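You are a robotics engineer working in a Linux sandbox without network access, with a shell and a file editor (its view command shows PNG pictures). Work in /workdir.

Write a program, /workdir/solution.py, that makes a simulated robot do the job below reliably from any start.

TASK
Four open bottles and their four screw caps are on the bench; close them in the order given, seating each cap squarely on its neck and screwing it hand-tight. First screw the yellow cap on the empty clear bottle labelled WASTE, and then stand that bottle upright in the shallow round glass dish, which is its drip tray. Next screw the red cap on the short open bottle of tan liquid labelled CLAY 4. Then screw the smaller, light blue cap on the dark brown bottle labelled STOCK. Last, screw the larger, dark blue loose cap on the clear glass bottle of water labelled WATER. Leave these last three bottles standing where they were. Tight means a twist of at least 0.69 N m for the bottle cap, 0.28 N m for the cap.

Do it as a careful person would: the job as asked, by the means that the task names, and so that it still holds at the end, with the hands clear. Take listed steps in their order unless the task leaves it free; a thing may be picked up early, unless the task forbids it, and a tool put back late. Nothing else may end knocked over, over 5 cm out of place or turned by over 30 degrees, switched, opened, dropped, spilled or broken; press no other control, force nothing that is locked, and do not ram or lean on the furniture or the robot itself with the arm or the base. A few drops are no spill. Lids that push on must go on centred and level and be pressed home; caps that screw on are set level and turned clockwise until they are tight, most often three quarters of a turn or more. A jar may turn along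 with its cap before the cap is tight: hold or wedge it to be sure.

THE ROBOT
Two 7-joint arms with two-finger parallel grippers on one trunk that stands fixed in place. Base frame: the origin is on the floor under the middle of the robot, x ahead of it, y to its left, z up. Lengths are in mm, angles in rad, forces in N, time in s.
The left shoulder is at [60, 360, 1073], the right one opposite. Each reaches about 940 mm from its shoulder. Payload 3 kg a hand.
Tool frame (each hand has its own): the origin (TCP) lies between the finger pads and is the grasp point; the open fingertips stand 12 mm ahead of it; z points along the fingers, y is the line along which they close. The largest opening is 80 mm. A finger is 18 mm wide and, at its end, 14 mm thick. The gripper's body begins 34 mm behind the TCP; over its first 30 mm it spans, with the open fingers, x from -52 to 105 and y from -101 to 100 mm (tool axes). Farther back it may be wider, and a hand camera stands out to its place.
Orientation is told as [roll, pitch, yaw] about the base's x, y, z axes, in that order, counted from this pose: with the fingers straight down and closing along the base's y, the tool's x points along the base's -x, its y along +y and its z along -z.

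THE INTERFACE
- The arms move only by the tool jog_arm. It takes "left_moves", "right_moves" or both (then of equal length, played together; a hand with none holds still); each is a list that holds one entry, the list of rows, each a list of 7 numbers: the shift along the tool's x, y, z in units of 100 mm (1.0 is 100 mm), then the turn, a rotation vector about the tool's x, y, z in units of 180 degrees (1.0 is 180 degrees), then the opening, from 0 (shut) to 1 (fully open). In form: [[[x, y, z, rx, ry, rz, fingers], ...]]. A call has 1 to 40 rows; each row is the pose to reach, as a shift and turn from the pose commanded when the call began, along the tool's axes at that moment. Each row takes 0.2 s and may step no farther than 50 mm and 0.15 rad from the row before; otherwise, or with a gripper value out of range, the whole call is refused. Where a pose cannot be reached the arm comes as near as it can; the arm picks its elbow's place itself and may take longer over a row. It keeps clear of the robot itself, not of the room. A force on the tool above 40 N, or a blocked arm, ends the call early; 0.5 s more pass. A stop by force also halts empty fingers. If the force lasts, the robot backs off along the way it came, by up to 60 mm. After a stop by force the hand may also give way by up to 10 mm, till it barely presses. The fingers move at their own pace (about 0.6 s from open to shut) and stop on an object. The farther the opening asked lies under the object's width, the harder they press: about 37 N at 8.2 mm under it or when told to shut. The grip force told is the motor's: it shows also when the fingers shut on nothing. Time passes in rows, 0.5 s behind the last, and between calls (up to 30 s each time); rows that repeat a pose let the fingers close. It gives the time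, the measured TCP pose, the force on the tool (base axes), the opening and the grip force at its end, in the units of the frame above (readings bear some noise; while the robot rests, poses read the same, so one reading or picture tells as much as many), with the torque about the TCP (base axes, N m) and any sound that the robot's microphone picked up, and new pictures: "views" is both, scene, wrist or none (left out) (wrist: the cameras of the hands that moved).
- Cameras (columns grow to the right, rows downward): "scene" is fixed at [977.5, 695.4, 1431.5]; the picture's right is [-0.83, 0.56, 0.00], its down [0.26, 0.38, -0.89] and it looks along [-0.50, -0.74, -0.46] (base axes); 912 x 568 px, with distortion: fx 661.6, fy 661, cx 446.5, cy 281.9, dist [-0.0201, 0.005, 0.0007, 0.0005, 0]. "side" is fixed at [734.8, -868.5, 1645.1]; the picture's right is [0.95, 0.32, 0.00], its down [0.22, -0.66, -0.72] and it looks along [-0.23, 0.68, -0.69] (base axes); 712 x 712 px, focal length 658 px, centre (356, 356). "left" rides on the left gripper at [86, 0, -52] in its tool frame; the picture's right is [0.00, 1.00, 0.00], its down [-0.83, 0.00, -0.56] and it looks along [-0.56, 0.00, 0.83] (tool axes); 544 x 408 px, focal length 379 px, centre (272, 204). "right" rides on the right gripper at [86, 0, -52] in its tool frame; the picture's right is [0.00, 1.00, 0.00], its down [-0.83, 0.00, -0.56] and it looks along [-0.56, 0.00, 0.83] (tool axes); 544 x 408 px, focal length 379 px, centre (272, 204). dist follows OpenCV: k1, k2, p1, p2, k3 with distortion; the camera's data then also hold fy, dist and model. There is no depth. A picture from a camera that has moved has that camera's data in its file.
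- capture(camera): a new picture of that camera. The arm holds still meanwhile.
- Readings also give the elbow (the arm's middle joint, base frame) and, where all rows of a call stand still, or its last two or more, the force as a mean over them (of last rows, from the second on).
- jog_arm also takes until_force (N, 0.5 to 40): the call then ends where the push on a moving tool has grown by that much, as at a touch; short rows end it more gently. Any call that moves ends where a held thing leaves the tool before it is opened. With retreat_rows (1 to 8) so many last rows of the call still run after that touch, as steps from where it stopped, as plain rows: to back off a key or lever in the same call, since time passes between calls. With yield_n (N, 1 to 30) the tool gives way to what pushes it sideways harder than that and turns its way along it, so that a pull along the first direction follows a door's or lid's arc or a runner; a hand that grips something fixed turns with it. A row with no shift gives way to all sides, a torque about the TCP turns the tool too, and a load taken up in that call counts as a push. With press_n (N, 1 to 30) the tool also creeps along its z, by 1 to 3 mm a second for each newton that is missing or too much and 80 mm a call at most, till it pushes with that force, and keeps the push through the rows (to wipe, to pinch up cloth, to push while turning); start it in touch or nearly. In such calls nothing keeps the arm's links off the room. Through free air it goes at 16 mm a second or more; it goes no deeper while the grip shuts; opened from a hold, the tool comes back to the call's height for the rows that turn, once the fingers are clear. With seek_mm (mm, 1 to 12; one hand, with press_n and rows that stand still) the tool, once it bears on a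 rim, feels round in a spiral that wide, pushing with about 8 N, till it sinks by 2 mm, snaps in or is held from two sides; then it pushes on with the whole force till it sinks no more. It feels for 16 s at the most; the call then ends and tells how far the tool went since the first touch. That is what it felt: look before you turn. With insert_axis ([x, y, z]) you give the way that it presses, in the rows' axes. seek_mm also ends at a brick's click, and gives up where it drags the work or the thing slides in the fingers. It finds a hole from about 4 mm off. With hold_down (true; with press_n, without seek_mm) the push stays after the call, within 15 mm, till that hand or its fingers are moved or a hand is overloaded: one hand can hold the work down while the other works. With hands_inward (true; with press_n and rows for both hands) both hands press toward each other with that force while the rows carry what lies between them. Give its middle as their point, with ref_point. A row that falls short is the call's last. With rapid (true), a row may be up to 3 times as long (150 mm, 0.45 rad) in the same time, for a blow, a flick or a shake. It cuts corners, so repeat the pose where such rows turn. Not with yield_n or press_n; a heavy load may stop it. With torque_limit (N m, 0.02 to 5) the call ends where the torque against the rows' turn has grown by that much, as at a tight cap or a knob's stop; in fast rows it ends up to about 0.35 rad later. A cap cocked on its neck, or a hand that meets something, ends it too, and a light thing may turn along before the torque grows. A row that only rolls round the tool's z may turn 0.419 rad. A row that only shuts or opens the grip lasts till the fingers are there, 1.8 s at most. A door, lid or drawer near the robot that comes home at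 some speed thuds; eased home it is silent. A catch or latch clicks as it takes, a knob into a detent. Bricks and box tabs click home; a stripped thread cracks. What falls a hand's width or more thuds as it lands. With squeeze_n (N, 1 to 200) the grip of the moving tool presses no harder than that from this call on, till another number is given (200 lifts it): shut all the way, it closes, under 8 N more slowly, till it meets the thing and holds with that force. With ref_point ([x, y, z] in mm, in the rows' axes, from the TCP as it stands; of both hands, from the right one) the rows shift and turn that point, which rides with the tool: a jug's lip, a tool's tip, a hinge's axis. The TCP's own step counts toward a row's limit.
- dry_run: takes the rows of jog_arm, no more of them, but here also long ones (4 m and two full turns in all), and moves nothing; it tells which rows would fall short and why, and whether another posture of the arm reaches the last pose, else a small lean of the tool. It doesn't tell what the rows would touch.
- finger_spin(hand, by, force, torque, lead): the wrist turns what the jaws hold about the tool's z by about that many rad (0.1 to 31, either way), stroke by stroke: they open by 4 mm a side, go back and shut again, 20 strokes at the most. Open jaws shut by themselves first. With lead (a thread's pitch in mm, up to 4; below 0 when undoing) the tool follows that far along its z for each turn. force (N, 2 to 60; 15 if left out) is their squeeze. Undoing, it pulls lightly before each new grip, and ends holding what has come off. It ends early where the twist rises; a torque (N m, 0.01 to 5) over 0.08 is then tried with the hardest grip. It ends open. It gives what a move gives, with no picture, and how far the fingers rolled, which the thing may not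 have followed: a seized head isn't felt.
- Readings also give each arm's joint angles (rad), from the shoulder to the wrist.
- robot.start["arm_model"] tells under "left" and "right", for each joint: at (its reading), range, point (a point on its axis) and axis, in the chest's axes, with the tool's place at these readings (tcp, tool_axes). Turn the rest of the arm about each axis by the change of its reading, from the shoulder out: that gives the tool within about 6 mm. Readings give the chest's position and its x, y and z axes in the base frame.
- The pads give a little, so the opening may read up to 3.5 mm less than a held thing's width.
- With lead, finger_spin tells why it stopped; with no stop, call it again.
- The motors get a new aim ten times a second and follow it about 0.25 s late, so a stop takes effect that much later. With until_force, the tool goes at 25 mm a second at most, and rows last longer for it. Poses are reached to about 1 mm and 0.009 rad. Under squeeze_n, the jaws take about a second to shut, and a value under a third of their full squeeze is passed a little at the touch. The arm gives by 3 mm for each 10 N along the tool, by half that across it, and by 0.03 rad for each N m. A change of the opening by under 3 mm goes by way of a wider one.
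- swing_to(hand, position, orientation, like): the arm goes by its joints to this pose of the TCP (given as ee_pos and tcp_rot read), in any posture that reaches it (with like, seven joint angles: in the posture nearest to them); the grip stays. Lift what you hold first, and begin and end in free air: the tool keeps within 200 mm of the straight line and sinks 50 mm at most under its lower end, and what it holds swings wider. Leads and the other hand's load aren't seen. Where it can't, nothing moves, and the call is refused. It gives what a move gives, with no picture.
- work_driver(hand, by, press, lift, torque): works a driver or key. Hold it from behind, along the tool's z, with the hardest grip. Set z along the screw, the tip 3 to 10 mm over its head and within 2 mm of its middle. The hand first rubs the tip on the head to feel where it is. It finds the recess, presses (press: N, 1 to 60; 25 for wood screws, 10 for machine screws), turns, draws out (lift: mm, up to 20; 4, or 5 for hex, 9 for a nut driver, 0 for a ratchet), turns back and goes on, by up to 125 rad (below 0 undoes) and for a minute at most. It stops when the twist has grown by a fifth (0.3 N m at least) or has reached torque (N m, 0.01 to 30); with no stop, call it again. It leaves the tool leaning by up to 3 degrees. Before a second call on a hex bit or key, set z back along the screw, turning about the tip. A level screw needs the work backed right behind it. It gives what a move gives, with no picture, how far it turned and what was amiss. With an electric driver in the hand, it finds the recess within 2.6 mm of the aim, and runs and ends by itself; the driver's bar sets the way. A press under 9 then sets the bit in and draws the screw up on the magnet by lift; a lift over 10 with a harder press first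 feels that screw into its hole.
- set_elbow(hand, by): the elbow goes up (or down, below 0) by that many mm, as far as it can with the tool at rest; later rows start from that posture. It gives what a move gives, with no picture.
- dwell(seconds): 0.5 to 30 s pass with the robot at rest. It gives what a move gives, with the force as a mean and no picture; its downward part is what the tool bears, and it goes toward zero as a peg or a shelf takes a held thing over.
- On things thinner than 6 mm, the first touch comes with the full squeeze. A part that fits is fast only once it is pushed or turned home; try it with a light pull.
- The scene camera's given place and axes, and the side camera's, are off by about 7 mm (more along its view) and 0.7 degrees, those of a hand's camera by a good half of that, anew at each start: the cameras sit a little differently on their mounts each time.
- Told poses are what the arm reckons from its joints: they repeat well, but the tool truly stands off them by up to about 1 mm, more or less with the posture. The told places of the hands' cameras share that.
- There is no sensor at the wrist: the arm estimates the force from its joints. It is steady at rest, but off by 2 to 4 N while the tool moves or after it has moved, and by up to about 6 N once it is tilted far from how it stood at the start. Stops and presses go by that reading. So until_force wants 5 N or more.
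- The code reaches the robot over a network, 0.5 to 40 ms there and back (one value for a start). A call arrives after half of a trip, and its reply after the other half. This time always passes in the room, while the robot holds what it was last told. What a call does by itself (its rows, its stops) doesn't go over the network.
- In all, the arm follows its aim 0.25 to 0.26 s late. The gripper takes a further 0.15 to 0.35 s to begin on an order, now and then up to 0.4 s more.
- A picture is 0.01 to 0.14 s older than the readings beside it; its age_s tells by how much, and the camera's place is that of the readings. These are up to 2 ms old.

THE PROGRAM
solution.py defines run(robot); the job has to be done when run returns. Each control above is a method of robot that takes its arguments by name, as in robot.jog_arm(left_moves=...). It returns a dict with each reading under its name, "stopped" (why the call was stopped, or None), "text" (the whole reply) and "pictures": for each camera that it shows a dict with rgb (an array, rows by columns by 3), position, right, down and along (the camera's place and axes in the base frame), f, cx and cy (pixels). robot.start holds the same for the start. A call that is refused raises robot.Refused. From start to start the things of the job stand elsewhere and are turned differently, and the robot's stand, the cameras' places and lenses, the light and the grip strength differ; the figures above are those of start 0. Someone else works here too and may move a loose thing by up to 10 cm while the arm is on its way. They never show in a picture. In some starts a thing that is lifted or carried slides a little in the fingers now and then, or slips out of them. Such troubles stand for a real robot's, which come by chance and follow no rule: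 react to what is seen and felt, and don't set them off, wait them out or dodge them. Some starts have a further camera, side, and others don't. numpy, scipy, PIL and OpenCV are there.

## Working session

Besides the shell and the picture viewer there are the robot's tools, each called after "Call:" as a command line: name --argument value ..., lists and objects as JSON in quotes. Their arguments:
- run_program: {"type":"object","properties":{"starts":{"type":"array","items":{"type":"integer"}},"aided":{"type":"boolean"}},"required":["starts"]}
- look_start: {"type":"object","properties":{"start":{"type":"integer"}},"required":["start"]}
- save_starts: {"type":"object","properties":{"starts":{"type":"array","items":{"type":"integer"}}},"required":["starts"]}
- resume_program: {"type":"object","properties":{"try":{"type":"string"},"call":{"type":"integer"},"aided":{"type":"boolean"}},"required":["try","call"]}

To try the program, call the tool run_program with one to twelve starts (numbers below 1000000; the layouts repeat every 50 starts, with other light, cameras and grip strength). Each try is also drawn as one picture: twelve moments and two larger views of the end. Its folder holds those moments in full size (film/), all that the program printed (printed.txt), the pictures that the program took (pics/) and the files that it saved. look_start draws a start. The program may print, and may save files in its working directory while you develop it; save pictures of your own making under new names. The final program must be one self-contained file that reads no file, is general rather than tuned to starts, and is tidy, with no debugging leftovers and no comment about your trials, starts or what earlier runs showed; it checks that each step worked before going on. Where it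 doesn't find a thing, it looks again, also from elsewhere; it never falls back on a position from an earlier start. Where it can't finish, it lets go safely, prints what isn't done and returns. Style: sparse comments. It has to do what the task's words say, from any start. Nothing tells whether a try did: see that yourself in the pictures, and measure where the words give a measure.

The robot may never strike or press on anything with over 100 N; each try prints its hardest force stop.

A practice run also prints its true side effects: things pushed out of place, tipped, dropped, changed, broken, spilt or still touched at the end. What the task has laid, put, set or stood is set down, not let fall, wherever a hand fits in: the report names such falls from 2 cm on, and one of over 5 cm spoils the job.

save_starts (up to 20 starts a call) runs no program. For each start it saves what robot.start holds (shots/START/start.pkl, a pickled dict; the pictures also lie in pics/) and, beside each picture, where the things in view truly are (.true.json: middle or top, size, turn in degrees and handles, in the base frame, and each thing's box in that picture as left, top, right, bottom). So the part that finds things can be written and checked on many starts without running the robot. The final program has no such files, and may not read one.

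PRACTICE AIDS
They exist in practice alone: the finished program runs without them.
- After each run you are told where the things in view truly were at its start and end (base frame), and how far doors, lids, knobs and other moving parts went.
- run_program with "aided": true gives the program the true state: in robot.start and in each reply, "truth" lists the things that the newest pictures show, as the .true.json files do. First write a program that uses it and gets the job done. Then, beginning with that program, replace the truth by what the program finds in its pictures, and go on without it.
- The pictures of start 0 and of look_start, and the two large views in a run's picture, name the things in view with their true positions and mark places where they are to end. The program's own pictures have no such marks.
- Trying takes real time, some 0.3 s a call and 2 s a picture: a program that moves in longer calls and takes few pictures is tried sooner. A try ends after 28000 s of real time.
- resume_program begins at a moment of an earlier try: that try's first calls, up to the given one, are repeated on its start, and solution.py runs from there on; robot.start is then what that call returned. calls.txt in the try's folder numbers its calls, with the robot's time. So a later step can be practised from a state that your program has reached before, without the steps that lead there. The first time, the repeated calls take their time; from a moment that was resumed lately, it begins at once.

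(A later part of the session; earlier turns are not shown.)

```bash
cd /workdir; sed -n 1,520p solution.py
```

```text
"""Screws four caps on four bottles and stands the waste bottle in its dish."""
import heapq
import itertools
import math
from collections import namedtuple

import cv2
import numpy as np
from scipy import ndimage
from scipy.optimize import least_squares
from scipy.spatial import cKDTree
from scipy.spatial.transform import Rotation as Rot

BENCH = 900.0
UP = np.array([0.0, 0.0, 1.0])
TOOL_DOWN = np.diag([-1.0, 1.0, -1.0])

# Things are bodies of revolution. A profile lists (radius, height); a single pair is a visible ring.
# A colour is a box of log(red / green), log(blue / green) and brightness, against the bench's grey.
# thread is the level at which a cap's rim meets a bottle's thread.
Kind = namedtuple('Kind', 'radius height colour body neck ring thread', defaults=(None, None, None))
GLASS = [(33.5, 0.6), (35.0, 5.0), (34.9, 96.5), (32.6, 100.0), (29.3, 107.0)]
GLASS_NECK = [(21.6, 120.0), (20.6, 140.1)]
WIDE_CAP = [(28.5, 0.0), (27.0, 21.0), (25.4, 25.7)]
KINDS = {
    'yellow cap': Kind(28.5, 26, ((0.0, 0.3), (-4.0, -0.55), (0.2, 9)), WIDE_CAP),
    'red cap': Kind(28.5, 31, ((0.45, 4.0), (-0.08, 0.5), (0.15, 9)), [(28.4, 0.1), (27.0, 26.0), (25.3, 30.7)]),
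    'light blue cap': Kind(23.5, 26, ((-0.45, -0.08), (0.25, 0.66), (0.25, 9)), [(23.7, 0.4), (23.6, 25.1)]),
    'dark blue cap': Kind(28.5, 26, ((-0.8, 0.0), (0.55, 4.0), (0.15, 9)), WIDE_CAP),
    'CLAY 4 bottle': Kind(32, 114, ((0.07, 0.28), (-0.42, -0.09), (0.4, 9)),
                          [(29.2, 3.8), (30.0, 5.3), (29.3, 68.6), (27.9, 73.9)],
                          [(21.8, 96.0), (20.6, 114.3)], [(18.7, 92.2)], 89.7),
    'STOCK bottle': Kind(35, 136, ((0.04, 1.0), (-0.15, 0.15), (0.0, 0.42)),
                         [(33.9, 2.5), (35.0, 4.9), (34.7, 85.6), (32.6, 93.0)],
                         [(18.3, 112.0), (18.3, 136.1)], None, 120.4),
    'WASTE bottle': Kind(35, 140, ((-0.2, -0.04), (-0.09, -0.012), (0.2, 1.3)), GLASS, GLASS_NECK, None, 121),
    'WATER bottle': Kind(35, 140, ((-0.2, -0.035), (-0.02, 0.05), (0.3, 1.6)), GLASS, GLASS_NECK, [(32.8, 77.1)], 121),
    'dish': Kind(44, 14, None, None, None, [(43.4, 12.5)]),
}


def unit(v):
    return v / np.maximum(np.linalg.norm(v, axis=-1, keepdims=True), 1e-9)


def dot(a, b):
    return (a * b).sum(-1)


def wrap(a):
    return (a + math.pi) % (2 * math.pi) - math.pi


def heading(angle):
    return np.array([math.cos(angle), math.sin(angle)])


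def above(xy, height):
    return np.array([xy[0], xy[1], BENCH + height])


def distance(a, b):
    return float(np.hypot(a[0] - b[0], a[1] - b[1]))


class Thing:
    def __init__(self, name, xy=None):
        self.name, self.kind, self.xy = name, KINDS[name], xy
        self.foot = 0.0
        self.cap, self.cap_level = None, 0.0
        self.astray = self.threaded = self.occupied = False

    @property
    def top(self):
        return self.foot + (self.cap_level + self.cap.kind.height if self.cap else self.kind.height)

    def profiles(self):
        kind = self.kind
        head = [(r, z + self.cap_level) for r, z in self.cap.kind.body] if self.cap else kind.neck
        ring = None if self.cap and kind.ring and kind.ring[0][1] > self.cap_level - 10 else kind.ring
        return [p for p in (kind.body, head, ring) if p]

    def cylinders(self):
        """The solid as (radius, top) pairs."""
        if not self.kind.neck:
            return [(self.kind.radius, self.top)]
        head = self.cap.kind.radius if self.cap else self.kind.neck[0][0] + 1
        return [(self.kind.radius, self.foot + self.kind.height - 32), (head, self.top)]

    def at(self, xy):
        twin = Thing(self.name, np.array(xy, float))
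        twin.foot, twin.cap, twin.cap_level = self.foot, self.cap, self.cap_level
        return twin


def contour(profile, foot, eye):
    """The closed curve on a convex profile that an eye above it sees as its outline."""
    r, z = np.array(profile).T
    phi = np.linspace(0, 2 * math.pi, 73)
    radial = np.stack([np.cos(phi), np.sin(phi), 0 * phi], 1)
    sight = eye - foot
    k = np.argmax((r - (radial @ sight)[:, None]) / np.maximum(sight[2] - z, 1.0), 1)
    return foot + radial * r[k, None] + np.outer(z[k], UP)


class View:
    """A hand camera's picture. mount, shared by the camera's views, corrects its told place."""

    def __init__(self, picture, mount, tcp, tool, opening):
        self.mount = mount
        self.told_place = np.array(picture['position'], float)
        self.told_axes = np.array([picture['right'], picture['down'], picture['along']], float)
        self.f, self.centre = picture['f'], np.array([picture['cx'], picture['cy']]) - 0.5
        rgb = np.asarray(picture['rgb'], np.float32)
        self.size = np.array(rgb.shape[1::-1])
        self.blocked = np.zeros(rgb.shape[:2], np.uint8)
        for side in (1, -1):
            finger = [(x, side * (opening / 2 + y), z) for x in (-13, 14)
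                      for y, z in ((-7, 18), (20, 18), (-7, -34), (36, -34))]
            self.fill(self.blocked, tcp + np.array(finger) @ tool.T)
        soft = cv2.GaussianBlur(rgb, (0, 0), 1.5) + 1
        pixels = soft[::3, ::3][self.blocked[::3, ::3] == 0]
        pixels = pixels[pixels.min(1) >= 0.75 * np.percentile(pixels.min(1), 88)]
        grey = np.median(pixels, 0)
        self.image = cv2.GaussianBlur(rgb, (0, 0), 0.8) / grey
        soft = soft / grey + 0.03
        self.tone = np.dstack([np.log(soft[..., 0] / soft[..., 1]), np.log(soft[..., 2] / soft[..., 1]), soft.max(2)])

    def pose(self, nudge=0.0):
        mount = self.mount + nudge
        return (self.told_place + mount[:3] @ self.told_axes,
                Rot.from_rotvec(mount[3:] / 500).as_matrix() @ self.told_axes)

    @property
    def eye(self):
        return self.told_place + self.mount[:3] @ self.told_axes

    def project(self, points, nudge=0.0):
        place, axes = self.pose(nudge)
        d = (points - place) @ axes.T
        return self.centre + np.clip(self.f * d[..., :2] / np.maximum(d[..., 2:], 1.0), -9e3, 9e3)

    def fill(self, mask, points):
        cv2.fillConvexPoly(mask, cv2.convexHull(np.rint(self.project(points)).astype(np.int32)), 1)

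    def lookup(self, image, uv, outside):
        cell = np.rint(uv).astype(int)
        inside = ((cell >= 3) & (cell < self.size - 3)).all(-1)
        cell = cell * inside[..., None]
        return np.where(inside, image[cell[..., 1], cell[..., 0]], outside)

    def sample(self, image, points, mask):
        uv = self.project(points)
        return self.lookup(image, uv, 0)[self.lookup(mask, uv, 1) == 0]

    def coloured(self, colour, slack=0.0):
        low, high = np.float32(np.transpose(colour) + slack * np.outer([-1, 1], [1, 1, 0]))
        return ((self.tone >= low) & (self.tone <= high)).all(2)

    def bare(self, things):
        """The plain areas that reach in between the things: bare bench."""
        soft = np.log(cv2.GaussianBlur(self.image, (0, 0), 1.2) + 0.1)
        slope = np.hypot(cv2.Sobel(soft, -1, 1, 0), cv2.Sobel(soft, -1, 0, 1)).max(2) / 8
        plain = (slope < 0.016) & self.coloured(((-0.1, 0.1), (-0.1, 0.1), (0.5, 9))) & (self.blocked == 0)
        count, labels = cv2.connectedComponents(cv2.erode(plain.astype(np.uint8), np.ones((5, 5), np.uint8)))
        between = np.zeros_like(self.blocked)
        feet = np.array([above(thing.xy, 0) for thing in things])
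        feet = feet[(feet - self.eye) @ self.told_axes[2] > 60]
        if len(feet) > 2:
            self.fill(between, feet)
        overlap = np.bincount(labels[between > 0], minlength=count)
        return (overlap[labels] > 300) & (labels > 0)

    def faces(self, thing):
        return (above(thing.xy, thing.top) - self.eye) @ self.told_axes[2] > 45

    def contours(self, thing):
        return [contour(p, above(thing.xy, thing.foot), self.eye) for p in thing.profiles()]

    def hidden(self, things, behind):
        """Pixels covered by the fingers and by the things in front of `behind`."""
        mask = self.blocked.copy()
        for thing in filter(self.faces, things):
            nearer = distance(thing.xy, self.eye) < distance(behind.xy, self.eye) and thing.foot > behind.foot - 50
            if thing.name != behind.name and thing.kind.body and (nearer or thing.foot > behind.foot):
                for curve in self.contours(thing):
                    self.fill(mask, curve)
        return cv2.dilate(mask, np.ones((7, 7), np.uint8))

    def outline(self, thing, hidden):
        """Visible points on a thing's edges, their normals in the picture, and their share of all."""
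        if not self.faces(thing):
            return np.zeros((0, 3)), np.zeros((0, 2)), 0.0
        profiles, curves = thing.profiles(), self.contours(thing)
        points, normals, total = [], [], 0
        for i, curve in enumerate(curves):
            uv = self.project(curve)
            length = np.r_[0, np.cumsum(np.linalg.norm(np.diff(uv, axis=0), axis=1))]
            t = np.interp(np.arange(0, length[-1] - 1, max(3, length[-1] / 200)), length, np.arange(len(uv)))
            j = t.astype(int)
            p = curve[j] + (t - j)[:, None] * (curve[j + 1] - curve[j])
            own = np.zeros_like(hidden)
            for k, other in enumerate(curves):
                if k != i and len(profiles[k]) > 1 and (len(profiles[i]) > 1 or thing.cap and k == 1):
                    if not (thing.cap and i == 1):
                        self.fill(own, other)
            here = self.project(p)
            edge = self.lookup(cv2.dilate(own, np.ones((5, 5), np.uint8)), here, 0) == 0
            seen = edge & (self.lookup(hidden, here, 1) == 0)
            total += edge.sum()
            points.append(p[seen])
            normals.append((unit(uv[j + 1] - uv[j])[:, ::-1] * [1, -1])[seen])
        points = np.concatenate(points)
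        return points, np.concatenate(normals), len(points) / max(total, 1)

    def edges(self, thing, uv, normals, reach, contrast=0.045):
        """Offsets and strengths (0 to 1) of the edges that cross each normal; thin glass shows as dark lines."""
        steps = np.arange(-reach - 3, reach + 4)
        line = uv[:, None] + steps[:, None] * normals[:, None]
        along = (normals[:, ::-1] * [-1, 1])[:, None]
        strips = [cv2.remap(self.image, (line + k * along).astype(np.float32), None, cv2.INTER_LINEAR,
                            borderMode=cv2.BORDER_REPLICATE) for k in (-2, -1, 0, 1, 2)]
        mean = sum(strips) / 5
        if thing.kind.body:
            slope = np.linalg.norm(mean[:, 3:-1] - mean[:, 1:-3], axis=2)
        else:
            slope = (mean[:, 4:] + mean[:, :-4] - 2 * mean[:, 2:-2]).mean(2)
        askew = np.linalg.norm(strips[4] - strips[0], axis=2)[:, 3:-3] / 2
        left, mid, right = slope[:, :-2], slope[:, 1:-1], slope[:, 2:]
        peak = (mid > left) & (mid >= right) & (askew < 0.5 * mid)
        shift = np.clip(0.5 * (left - right) / np.minimum(left - 2 * mid + right, -1e-6), -0.5, 0.5)
        return steps[3:-3] + shift, peak * np.clip((mid - 0.015) / contrast, 0, 1)

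    def nearest_edges(self, thing, uv, normals, reach, **options):
        offset, strength = self.edges(thing, uv, normals, reach, **options)
        strength = strength / (1 + (3 * offset / reach) ** 2)
        best = np.arange(len(uv)), strength.argmax(1)
        return offset[best], strength[best]

    def evidence(self, thing, others, slack):
        """(share of the thing in view, how well its edges show, how well its colour shows)."""
        hidden = self.hidden(others, thing)
        points, normals, share = self.outline(thing, hidden)
        if len(points) < 12:
            return 0.0, 0.0, 0.0
        offset, strength = self.edges(thing, self.project(points), normals, 3)
        edge = (strength * np.exp(-0.5 * (offset / 1.5) ** 2)).max(1).mean()
        if not thing.kind.colour:
            return share, edge, 1.0
        core = np.zeros_like(hidden)
        self.fill(core, contour(thing.kind.body, above(thing.xy, thing.foot), self.eye))
        match = self.coloured(thing.kind.colour, slack)
        if thing.cap:
            lid = np.zeros_like(hidden)
            self.fill(lid, self.contours(thing)[1])
            core, match = core | lid, np.where(lid, self.coloured(thing.cap.kind.colour), match)
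        core = (core > 0) & (hidden == 0)
        return share, edge, (match & core).sum() / max(core.sum(), 1)


def belief(thing, views, others, slack=0.0):
    """(how much of the thing the views cover, 0 to 1 for how well it shows at its place)."""
    share, edge, colour = np.array([v.evidence(thing, others, slack) for v in views]).T
    weight = share ** 2 / max((share ** 2).sum(), 1e-9)
    return share.max(), float(weight @ (edge * np.minimum(colour / 0.4, 1)))


def snap(thing, views, others, span=18):
    """Moves a thing to the place nearby where most edges agree with its outline."""
    grid = np.mgrid[-span:span + 0.1:1.0, -span:span + 0.1:1.0].reshape(2, -1).T
    score = np.zeros(len(grid))
    for view in views:
        points, normals, _ = view.outline(thing, view.hidden(others, thing))
        if len(points) < 12:
            continue
        uv = view.project(points)
        gain = np.array([dot(view.project(points + e) - uv, normals) for e in np.eye(3)[:2]])
        shifts = np.rint(grid @ gain).astype(int)
        reach = int(np.abs(shifts).max())
        strength = ndimage.gaussian_filter1d(view.edges(thing, uv, normals, reach)[1], 1.2, axis=1)
        score += strength[np.arange(len(uv)), shifts + reach].sum(1)
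    if score.max() > 0:
        thing.xy = thing.xy + grid[score.argmax()]


def refine(things, views, others, reaches=(5, 3, 2, 2), mounts=()):
    """Fits the things' places, and the given camera mounts, to the edges in the views."""
    first = 2 * len(things)
    for reach in reaches:
        size = first + 6 * len(mounts)
        normal = np.diag(np.r_[np.full(first, 0.02), np.full(size - first, 0.4)])
        rhs = np.r_[np.zeros(first), -0.4 * np.ravel(mounts)]
        for view in views:
            slots = [first + 6 * k for k, m in enumerate(mounts) if m is view.mount]
            for i, thing in enumerate(things):
                points, normals, _ = view.outline(thing, view.hidden(others, thing))
                if len(points) < 12:
                    continue
                uv = view.project(points)
                offset, weight = view.nearest_edges(thing, uv, normals, reach)
                if (weight > 0).mean() < 0.35:
                    continue
                moved = [view.project(points + e) for e in np.eye(3)[:2]]
                columns = [2 * i, 2 * i + 1]
                for slot in slots:
                    moved += [view.project(points, e) for e in np.eye(6)]
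                    columns += range(slot, slot + 6)
                jacobian = np.array([dot(m - uv, normals) for m in moved])
                normal[np.ix_(columns, columns)] += (jacobian * weight) @ jacobian.T
                rhs[columns] += jacobian @ (weight * offset)
        step = np.linalg.solve(normal, rhs)
        for i, thing in enumerate(things):
            thing.xy = thing.xy + step[2 * i:2 * i + 2]
        for k, mount in enumerate(mounts):
            mount += step[first + 6 * k:first + 6 * k + 6]


def calibrate(things, views, mounts):
    """Seeks each thing in each view by itself, then fits places and mounts till these sightings agree."""
    def misfit(x):
        for part, values in zip([thing.xy for thing in things] + mounts, np.split(x, cuts)):
            part[:] = values
        misses = [(view.project(above(thing.xy, 0.7 * thing.top)) - uv) / 2 for view, thing, uv in sightings]
        return np.concatenate(misses + [mount / 6 for mount in mounts])

    cuts = np.cumsum([2] * len(things) + [6] * len(mounts))[:-1]
    for span in (20, 7):
        sightings = []
        for view in views:
            for thing in things:
                twin = thing.at(thing.xy)
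                snap(twin, [view], things, span)
                refine([twin], [view], things, (5,))
                covered, score = belief(twin, [view], things)
                if covered > 0.5 and score > 0.2:
                    sightings.append((view, thing, view.project(above(twin.xy, 0.7 * thing.top))))
        misfit(least_squares(misfit, np.concatenate([thing.xy for thing in things] + mounts), loss='soft_l1',
                             max_nfev=25).x)
    refine(things, views, things, (6, 4, 3, 2, 2), mounts)


def square_to(axis, hint):
    """Two unit vectors square to the axis, the first as near to the hint as may be."""
    first = unit(hint - (hint @ axis) * axis)
    return np.array([first, np.cross(axis, first)])


def cap_edges(kind, middle, axis, eye):
    """Points on the edges that an eye sees of a cap in any pose, and the edges' directions there."""
    sight = eye - middle
    plane = square_to(axis, sight)
    limb = math.acos(min(kind.radius / max(sight @ plane[0], 1), 1))
    curves, corners = [], []
    for radius, z in np.array(kind.body)[[0, -1]] - [0, kind.height / 2]:
        span = math.pi if (sight @ axis - z) * z > 0 else limb
        phi = np.r_[np.linspace(-span, span, int(12 * span) + 2), -limb, limb]
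        ring = middle + z * axis + radius * np.c_[np.cos(phi), np.sin(phi)] @ plane
        curves.append(ring[:-2])
        corners.append(ring[-2:])
    curves += [np.linspace(a, b, 8) for a, b in zip(*corners) if limb > 0.7]
    return np.concatenate([(c[1:] + c[:-1]) / 2 for c in curves]), np.concatenate([np.diff(c, axis=0) for c in curves])


def fit_cap(cap, middle, axis, views, masks, reaches=(9, 6, 4, 3, 2), free=(1, 1, 1, 1, 1)):
    """Fits a cap's x, y, z, yaw and lean to the edges outside the masks; gives (match from 0 to 1, middle, axis)."""
    for reach in reaches:
        rows, misses, weights = [], [], []
        turns = square_to(axis, UP + [1e-3, 0, 0]) / 30
        for view, mask in zip(views, masks):
            points, along = cap_edges(cap.kind, middle, axis, view.eye)
            uv = view.project(points)
            seen = view.lookup(mask, uv, 1) == 0
            normals = unit(view.project(points + along) - uv)[:, ::-1] * [1, -1]
            offset, weight = view.nearest_edges(cap, uv, normals, reach, contrast=0.35)
            moves = [*np.eye(3), *(np.cross(turn, points - middle) for turn in turns)]
            rows.append(np.transpose([dot(view.project(points + move) - uv, normals) for move in moves])[seen])
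            misses.append(offset[seen])
            weights.append(weight[seen])
        rows, misses, weights = map(np.concatenate, (rows, misses, weights))
        damping = np.diag(np.where(free, 0.5, 1e9))
        step = np.linalg.solve((rows.T * weights) @ rows + damping, rows.T @ (weights * misses))
        middle, axis = middle + step[:3], unit(axis + np.cross(step[3:] @ turns, axis))
    return weights.sum() / max(len(weights), 30 * len(views)), middle, axis


class Grid:
    """Square cells over the ground that the arms can cover."""

    def __init__(self, cell):
        self.cell, self.corner = cell, np.array([-100.0, -1150.0])
        self.shape = (int(1250 / cell), int(2300 / cell))
        self.xy = self.corner + cell * np.moveaxis(np.indices(self.shape), 0, -1)

    def level(self, height):
        return np.dstack([self.xy, np.full(self.shape, BENCH + height)])

    def index(self, xy):
        cell = np.clip(np.rint((xy[..., :2] - self.corner) / self.cell).astype(int), 0, np.array(self.shape) - 1)
        return cell[..., 0], cell[..., 1]


def candidates(thing, views, count):
    """Likely places of a thing, by its colour or, if it has none, by its ring."""
    grid = Grid(5.0 if thing.kind.colour else 2.5)
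    votes, looks = np.zeros(grid.shape), np.zeros(grid.shape)
    for view in views:
        if thing.kind.colour:
            low, high = thing.kind.body[0][1], thing.kind.body[-1][1]
            low = min(thing.kind.ring[0][1], high) - 30 if thing.kind.ring else low
            layers = [(thing.kind.colour, np.linspace(low, high, 5)[1:4])]
            if thing.cap:
                layers = [(thing.cap.kind.colour, thing.cap_level + np.array([6, 13, 20]))]
            for colour, heights in layers:
                blur = 0.45 * thing.kind.radius * view.f / (view.eye[2] - BENCH + 60)
                match = cv2.GaussianBlur(view.coloured(colour).astype(np.float32), (0, 0), blur)
                for height in heights:
                    uv = view.project(grid.level(thing.foot + height))
                    seen = view.lookup(view.blocked, uv, 1) == 0
                    votes += seen * view.lookup(match, uv, 0)
                    looks += seen
        else:
            radius, height = thing.kind.ring[0]
            grey = view.image.mean(2)
            line = np.abs(cv2.GaussianBlur(grey, (0, 0), 0.8) - cv2.GaussianBlur(grey, (0, 0), 2.5))
            line = cv2.GaussianBlur(np.minimum(line, 0.04) / 0.04, (0, 0), 1.0)
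            uv = view.project(grid.level(height))
            seen = (view.lookup(view.blocked, uv, 1) == 0).astype(np.float32)
            line = seen * view.lookup(line, uv, 0).astype(np.float32)
            r = grid.cell * np.hypot(*np.mgrid[-26:27, -26:27])
            ring, beside = np.abs(r - radius) < 2, np.abs(np.abs(r - radius) - 11) < 3
            kernel = (ring / ring.sum() - beside / beside.sum()).astype(np.float32)
            votes += 3 * cv2.filter2D(line, -1, kernel)
            looks += 3 * cv2.filter2D(seen, -1, (ring / ring.sum()).astype(np.float32))
    score = votes / (looks + 2)
    peaks = (score == ndimage.maximum_filter(score, int(45 / grid.cell))) & (score > 0.04)
    return grid.xy[peaks][np.argsort(-score[peaks])[:count]]


def find(thing, views, others, allowed=lambda xy: True):
    """The best supported (place, belief) of a thing in the views; other things' places are taken."""
    best = (None, 0.0)
    places = [xy for xy in candidates(thing, views, 30) if allowed(xy)]
    for xy in places[:4]:
        twin = thing.at(xy)
        snap(twin, views, others)
        refine([twin], views, others, (4, 2))
        covered, score = belief(twin, views, others)
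        taken = any(o.name != thing.name and o.kind.body and distance(o.xy, twin.xy) < 35 for o in others)
        if covered > 0.5 and not taken and score > best[1]:
            best = (twin.xy, score)
    return best


# Which of a cap's x, y, z, yaw and lean are free, and how likely it is to lie that way.
FLAT, ON_SIDE, LEANING = ((1, 1, 0, 0, 0), 1.0), ((1, 1, 1, 1, 0), 0.9), ((1, 1, 1, 1, 1), 0.65)


def resting_poses(kind, places):
    """Ways in which a cap may lie at these (xy, level) places, as (middle, axis, manner)."""
    ways = [(0.0, 1, FLAT), (math.pi, 1, FLAT), (math.pi / 2, 12, ON_SIDE)]
    ways += [(lean, 9, LEANING) for lean in np.radians([30, 60, 120, 150])]
    return [(above(xy, level + kind.radius * math.sin(lean) + kind.height / 2 * abs(math.cos(lean))),
             np.r_[math.sin(lean) * heading(k * 2 * math.pi / count), math.cos(lean)], manner)
            for xy, level in places for lean, count, manner in ways for k in range(count)]


def is_hollow(cap, middle, upward, views, masks):
    """Whether a cap's upper end is the open one: a top is brighter than the cap's side, an inner wall is not."""
    ratio, angles = 1.0, np.linspace(-0.9, 0.9, 15)
    for view, mask in zip(views, masks):
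        arc = cap.kind.radius * np.c_[np.cos(angles), np.sin(angles)] @ square_to(upward, view.eye - middle)
        face, side = (view.sample(view.tone[..., 2], middle + points, mask)
                      for points in (cap.kind.height / 2 * upward - 0.62 * arc, arc))
        if min(len(face), len(side)) > 3:
            ratio *= np.median(face) / np.median(side) / 1.05
    return ratio < 1


def find_fallen(cap, poses, views, others):
    """The best supported (match, middle, axis) of a cap that lies about as in one of the poses."""
    best, best_worth = (0.0, None, None), 0.0
    colours = [view.coloured(cap.kind.colour) for view in views]
    for middle, axis, (free, likelihood) in poses:
        twin = cap.at(middle[:2])
        twin.foot = max(middle[2] - BENCH - 35, 0.0)
        masks = [view.hidden(others, twin) for view in views]
        match, middle, axis = fit_cap(cap, middle, axis, views, masks, (14, 10, 7, 5, 3, 2), free)
        inner = middle + 0.6 * (cap_edges(cap.kind, middle, axis, views[-1].eye)[0] - middle)
        shown = np.concatenate([v.sample(colour, inner, mask) for v, colour, mask in zip(views, colours, masks)])
        match *= min(shown.sum() / (0.5 * len(shown) + 1), 1)
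        if match * likelihood > best_worth:
            upward = axis * np.sign(axis[2])
            if upward[2] > 0.75:
                axis = -upward if not twin.foot and is_hollow(cap, middle, upward, views, masks) else upward
            best, best_worth = (match, middle, axis), match * likelihood
    return best


class Bench:
    """Where the bench's top is, and how high other gear may stand on it."""
    LEVELS = np.arange(0, 141, 10.0)

    def __init__(self):
        self.grid = Grid(10.0)
        self.voxels = np.array([self.grid.level(height) for height in self.LEVELS], np.float32)
        self.empty, self.seen, self.cluttered = (np.zeros(self.voxels.shape[:3], bool) for _ in range(3))
        self.top = self.inward = self.height = None

    def learn(self, views, things):
        """Space is empty where bare bench shows behind it."""
        masks = [view.bare(things) for view in views]
        if self.top is None:
            self.find_edge(np.any([view.lookup(bare, view.project(self.voxels[0]), False)
                                   for view, bare in zip(views, masks)], 0))
        for view, bare in zip(views, masks):
            known = np.zeros_like(view.blocked)
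            for thing in filter(view.faces, things):
                halo = [(thing.kind.radius + 18, 0), (thing.kind.radius + 6, thing.top - thing.foot)]
                view.fill(known, contour(halo, above(thing.xy, thing.foot), view.eye))
            sorts = np.select([view.blocked > 0, bare, known > 0], [0, 1, 2], 3).astype(np.uint8)
```

```bash
cd /workdir; cat src/p5_scene.py
```

```text
SURE = 0.5
TINT_SLACK = 0.03


class Scene:
    """Finds the things of the job with the hands' cameras and keeps their places up to date."""

    def __init__(self, arms):
        self.arms = arms
        self.named = {name: Thing(name) for name in KINDS}
        self.things = []
        self.bench = Bench()

    def centre(self):
        return np.mean([thing.xy for thing in self.things] or [(680.0, 0.0)], 0)

    def rest_pose(self, arm):
        x, y = self.centre()
        bearing = math.atan2(y, x) + arm.side * 0.55
        return arm.polar(bearing, 430), LOOKOUT, bearing, 0.0

    def parked(self, arm):
        return np.linalg.norm(arm.tcp - above(*self.rest_pose(arm)[:2])) < 60

    def park(self, arm):
        if arm.tool[2, 2] > -0.6:
            return arm.escape(*self.rest_pose(arm))
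        try:
            if not self.parked(arm):
                arm.travel(*self.rest_pose(arm))
                arm.unwind()
        except Trouble:
            arm.escape(*self.rest_pose(arm))

    def make_way(self, arm):
        for other in self.arms:
            if other is not arm:
                self.park(other)

    def overlook(self, xy, variant=0, height=None):
        """A picture of the bench round xy; each variant is taken from elsewhere."""
        arms = sorted(self.arms, key=lambda arm: max(arm.range_to(xy), 780) + self.parked(arm))
        arm = arms[variant // 4 % 2] if arms[1].range_to(xy) < 850 else arms[0]
        offset, tilt = ((0.0, 0.12), (1.5, 0.12), (-1.5, 0.12), (3.0, 0.5))[variant % 4]
        offset, height = -arm.side * offset, height or LOOKOUT - (50 if variant else 0)
        eye, sight = np.array([CAMERA_PLACE, CAMERA_AXES[2]]) @ from_above(arm.bearing(xy) + offset, tilt).T
        place = xy - (eye - sight * (height + eye[2] - 35) / sight[2])[:2]
        bearing, reach = arm.bearing(place), np.clip(arm.range_to(place), 300 + 340 * tilt, 640 + 340 * tilt)
        self.make_way(arm)
        try:
            arm.travel(arm.polar(bearing, reach), height, bearing + offset, tilt)
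        except Trouble:
            self.park(arm)
        return arm.look()

    def reachable(self, xy):
        return min(arm.range_to(xy) for arm in self.arms) < 880

    def on_bench(self, xy):
        return self.reachable(xy) and self.bench.top[self.bench.grid.index(xy)]

    def discover(self, names, views, least):
        for name in names:
            thing = self.named[name]
            if thing not in self.things:
                xy, score = find(thing, views, self.things, self.reachable)
                if score > least:
                    thing.xy = xy
                    self.things.append(thing)

    def survey(self):
        """Looks over the bench, outward from what has been found, till all things are known."""
        mounts = [arm.mount for arm in self.arms]
        places = [np.array([x, y], float) for x in range(80, 881, 200) for y in range(-875, 876, 175)]
        places = [xy for xy in places if 400 < min(arm.range_to(xy) for arm in self.arms) < 850]
        batch, views = [np.array([680.0, y]) for y in (420, 240, 60, -60, -240, -440)], []
        for lap in range(7):
            fresh = [self.overlook(xy, lap // 4) for xy in batch]
            views += fresh
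            self.things = []
            self.discover([name for name in KINDS if 'cap' in name], views, 0.2)
            calibrate(self.things, views, mounts)
            self.things = []
            self.discover(KINDS, views, 0.45)
            for view in fresh[::-1]:
                self.discover(KINDS, [view], 0.6)
            refine(self.things, views, self.things, (3, 2), mounts)
            if len(self.things) == len(KINDS):
                return self.study(views)
            places.sort(key=lambda xy: distance(xy, self.centre()) + 300 * min(
                sum(v.lookup(v.blocked, v.project(above(xy, 0)), 1) == 0 for v in views), 2))
            batch, places = sorted(places[:4], key=lambda xy: xy[1]), places[4:]
        raise Trouble('not found: ' + ', '.join(name for name in KINDS if self.named[name] not in self.things))

    def study(self, views):
        """Close looks from behind and from the side calibrate the cameras and map the bench."""
        close = []
        for arm, other in (self.arms[::-1], self.arms):
            ranked = sorted(self.things, key=lambda thing: arm.range_to(thing.xy) - other.range_to(thing.xy))
            self.make_way(arm)
            for k, thing in enumerate(ranked[:5]):
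                offset, height = ((1.5, 195), (3.1, 280), (3.1, 195), (2.6, 280), (3.4, 240))[k]
                arm.travel(thing.xy, height, arm.bearing(thing.xy) - arm.side * offset, 0.0)
                close.append(arm.look())
        calibrate(self.things, views + close, [arm.mount for arm in self.arms])
        self.bench.learn(views + close, self.things)

    def map_again(self, xy):
        self.bench.learn([self.overlook(xy, variant) for variant in (1, 3, 2)], self.things)

    def confirm(self, thing, view, cover=0.3):
        """Tells whether a thing is about where it is thought to be, and corrects that place; None if out of view."""
        twin = thing.at(thing.xy)
        snap(twin, [view], self.things, 6)
        refine([twin], [view], self.things, (4, 3, 2))
        covered, score = belief(twin, [view], self.things, TINT_SLACK)
        if covered < cover:
            return None
        if score >= SURE:
            thing.xy = twin.xy
        return bool(score >= SURE)

    def join(self, cap, bottle):
        bottle.xy, bottle.cap, bottle.cap_level = cap.xy, cap, bottle.kind.thread
        self.things.remove(cap)

    def shows_inside(self, bottle, dish, view):
        return bool(self.confirm(bottle, view) and self.confirm(dish, view, 0.15) and distance(bottle.xy, dish.xy) <= 9)

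    def gauge_cap(self, arm, view):
        """Measures how the load's cap sits in the fingers; tells whether it is still level and firmly held."""
        load = arm.load
        cap = load.cap or load
        middle = above(load.xy, load.top - cap.kind.height / 2)
        fits = [fit_cap(cap, middle - slide * UP, UP, [view], [0 * view.blocked]) for slide in range(0, 16, 3)]
        match, middle, axis = max(fits, key=lambda fit: fit[0])
        if match <= 0.2:
            return False
        level = axis[2] > math.cos(0.06 if load.cap else 0.1)
        foot = middle - cap.kind.height / 2 * axis - load.cap_level * (UP if level else axis)
        load.xy, load.foot = foot[:2], foot[2] - BENCH
        arm.attach(load, UP if level else axis)
        return level and arm.tcp[2] - BENCH < load.top + 3

    def best_level(self, bottle, levels, view):
        """The bottle as it fits the view best with its foot at one of the levels, and how well it does."""
        scores = {}
        for level in levels:
            twin = bottle.at(bottle.xy)
            twin.foot = level
            refine([twin], [view], self.things, (6, 4, 3, 2))
            scores[twin] = belief(twin, [view], self.things, TINT_SLACK)[1]
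        return max(scores.items(), key=lambda item: item[1])

    def left_behind(self, bottle, level, view):
        """Whether a bottle's body still stands at this level, though its head has been lifted."""
        view.fill(view.blocked, view.contours(bottle)[1])
        twin, score = self.best_level(Thing(bottle.name, bottle.xy), np.linspace(level, bottle.foot, 4), view)
        return twin.foot == level and score > SURE

    def gauge_bottle(self, arm, view):
        """Measures how a bottle hangs in the fingers: by its outline if it is upright, else by its cap."""
        bottle = arm.load
        twin, score = self.best_level(bottle, bottle.foot - np.arange(0, 23, 2), view)
        if score > 0.58:
            bottle.xy, bottle.foot = twin.xy, twin.foot
            arm.attach(bottle)
        elif bottle.cap:
            self.gauge_cap(arm, view)

    def review(self, *places, span=330.0):
        """Checks the things round these places, and finds those again that have moved."""
        due = [t for t in self.things if min(distance(t.xy, xy) for xy in places) < span
               and not t.occupied and all(t is not arm.load for arm in self.arms)
               and not any(cap.astray and distance(cap.xy, t.xy) < 35 for cap in self.things)]
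        due.sort(key=lambda thing: -distance(thing.xy, places[0]))
        looks = dict.fromkeys(due, 0)
        while due:
            sought = due[0]
            if looks[sought] > 8:
                raise Trouble(f'the {sought.name} is nowhere to be seen')
            group = np.array([t.xy for t in due if distance(t.xy, sought.xy) < (1 if looks[sought] else 330)])
            aside = 200 * heading(looks[sought] * math.pi / 2) * (looks[sought] > 4)
            view = self.overlook((group.min(0) + group.max(0)) / 2 + aside, max(looks[sought] - 1, 0))
            looks[sought] += 1
            due = [thing for thing in due if not self.confirm(thing, view, 0.5)]
            due = [thing for thing in due if not self.trace(thing, view, 150 if looks[thing] < 3 else 600)]
            if not due:
                self.bench.learn([view], self.things)

    def trace(self, thing, view, span):
        xy, score = find(thing, [view], self.things, lambda xy: distance(xy, thing.xy) < span and self.on_bench(xy))
        if score > 0.6:
            thing.xy = xy
        return score > 0.6

    def seek_fallen(self, cap):
        """Finds a cap that has slipped out, however it lies; gives its middle and the way that its top points."""
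        others = [thing for thing in self.things if thing is not cap]
        necks = [(t.xy, level) for t in others if t.kind.neck and not t.cap and distance(t.xy, cap.xy) < 90
                 for level in (t.kind.thread, t.top)]
        views = [self.overlook(cap.xy)]
        for look in (1, 3, 2, *range(4, 12)):
            views.append(self.overlook(cap.xy + 250 * heading(look * 0.75 * math.pi) * (look > 3), look))
            places = [(xy, 0.0) for some in (views[-4:], views[-1:]) for xy in candidates(cap, some, 4)
                      if self.on_bench(xy)]
            match, middle, axis = find_fallen(cap, resting_poses(cap.kind, places + necks), views[-4:], others)
            if match > 0.14:
                close = [self.overlook(middle[:2], variant, CRUISE) for variant in (2, 0, 1, 3)]
                poses = resting_poses(cap.kind, [(middle[:2], 0.0)] + necks) + [(middle, axis, LEANING)]
                match, middle, axis = find_fallen(cap, poses, close, others)
                if match > 0.25:
                    self.bench.learn(views + close, others + [cap.at(middle[:2])])
                    return middle, axis
        raise Trouble(f'the {cap.name} is nowhere to be seen')
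```

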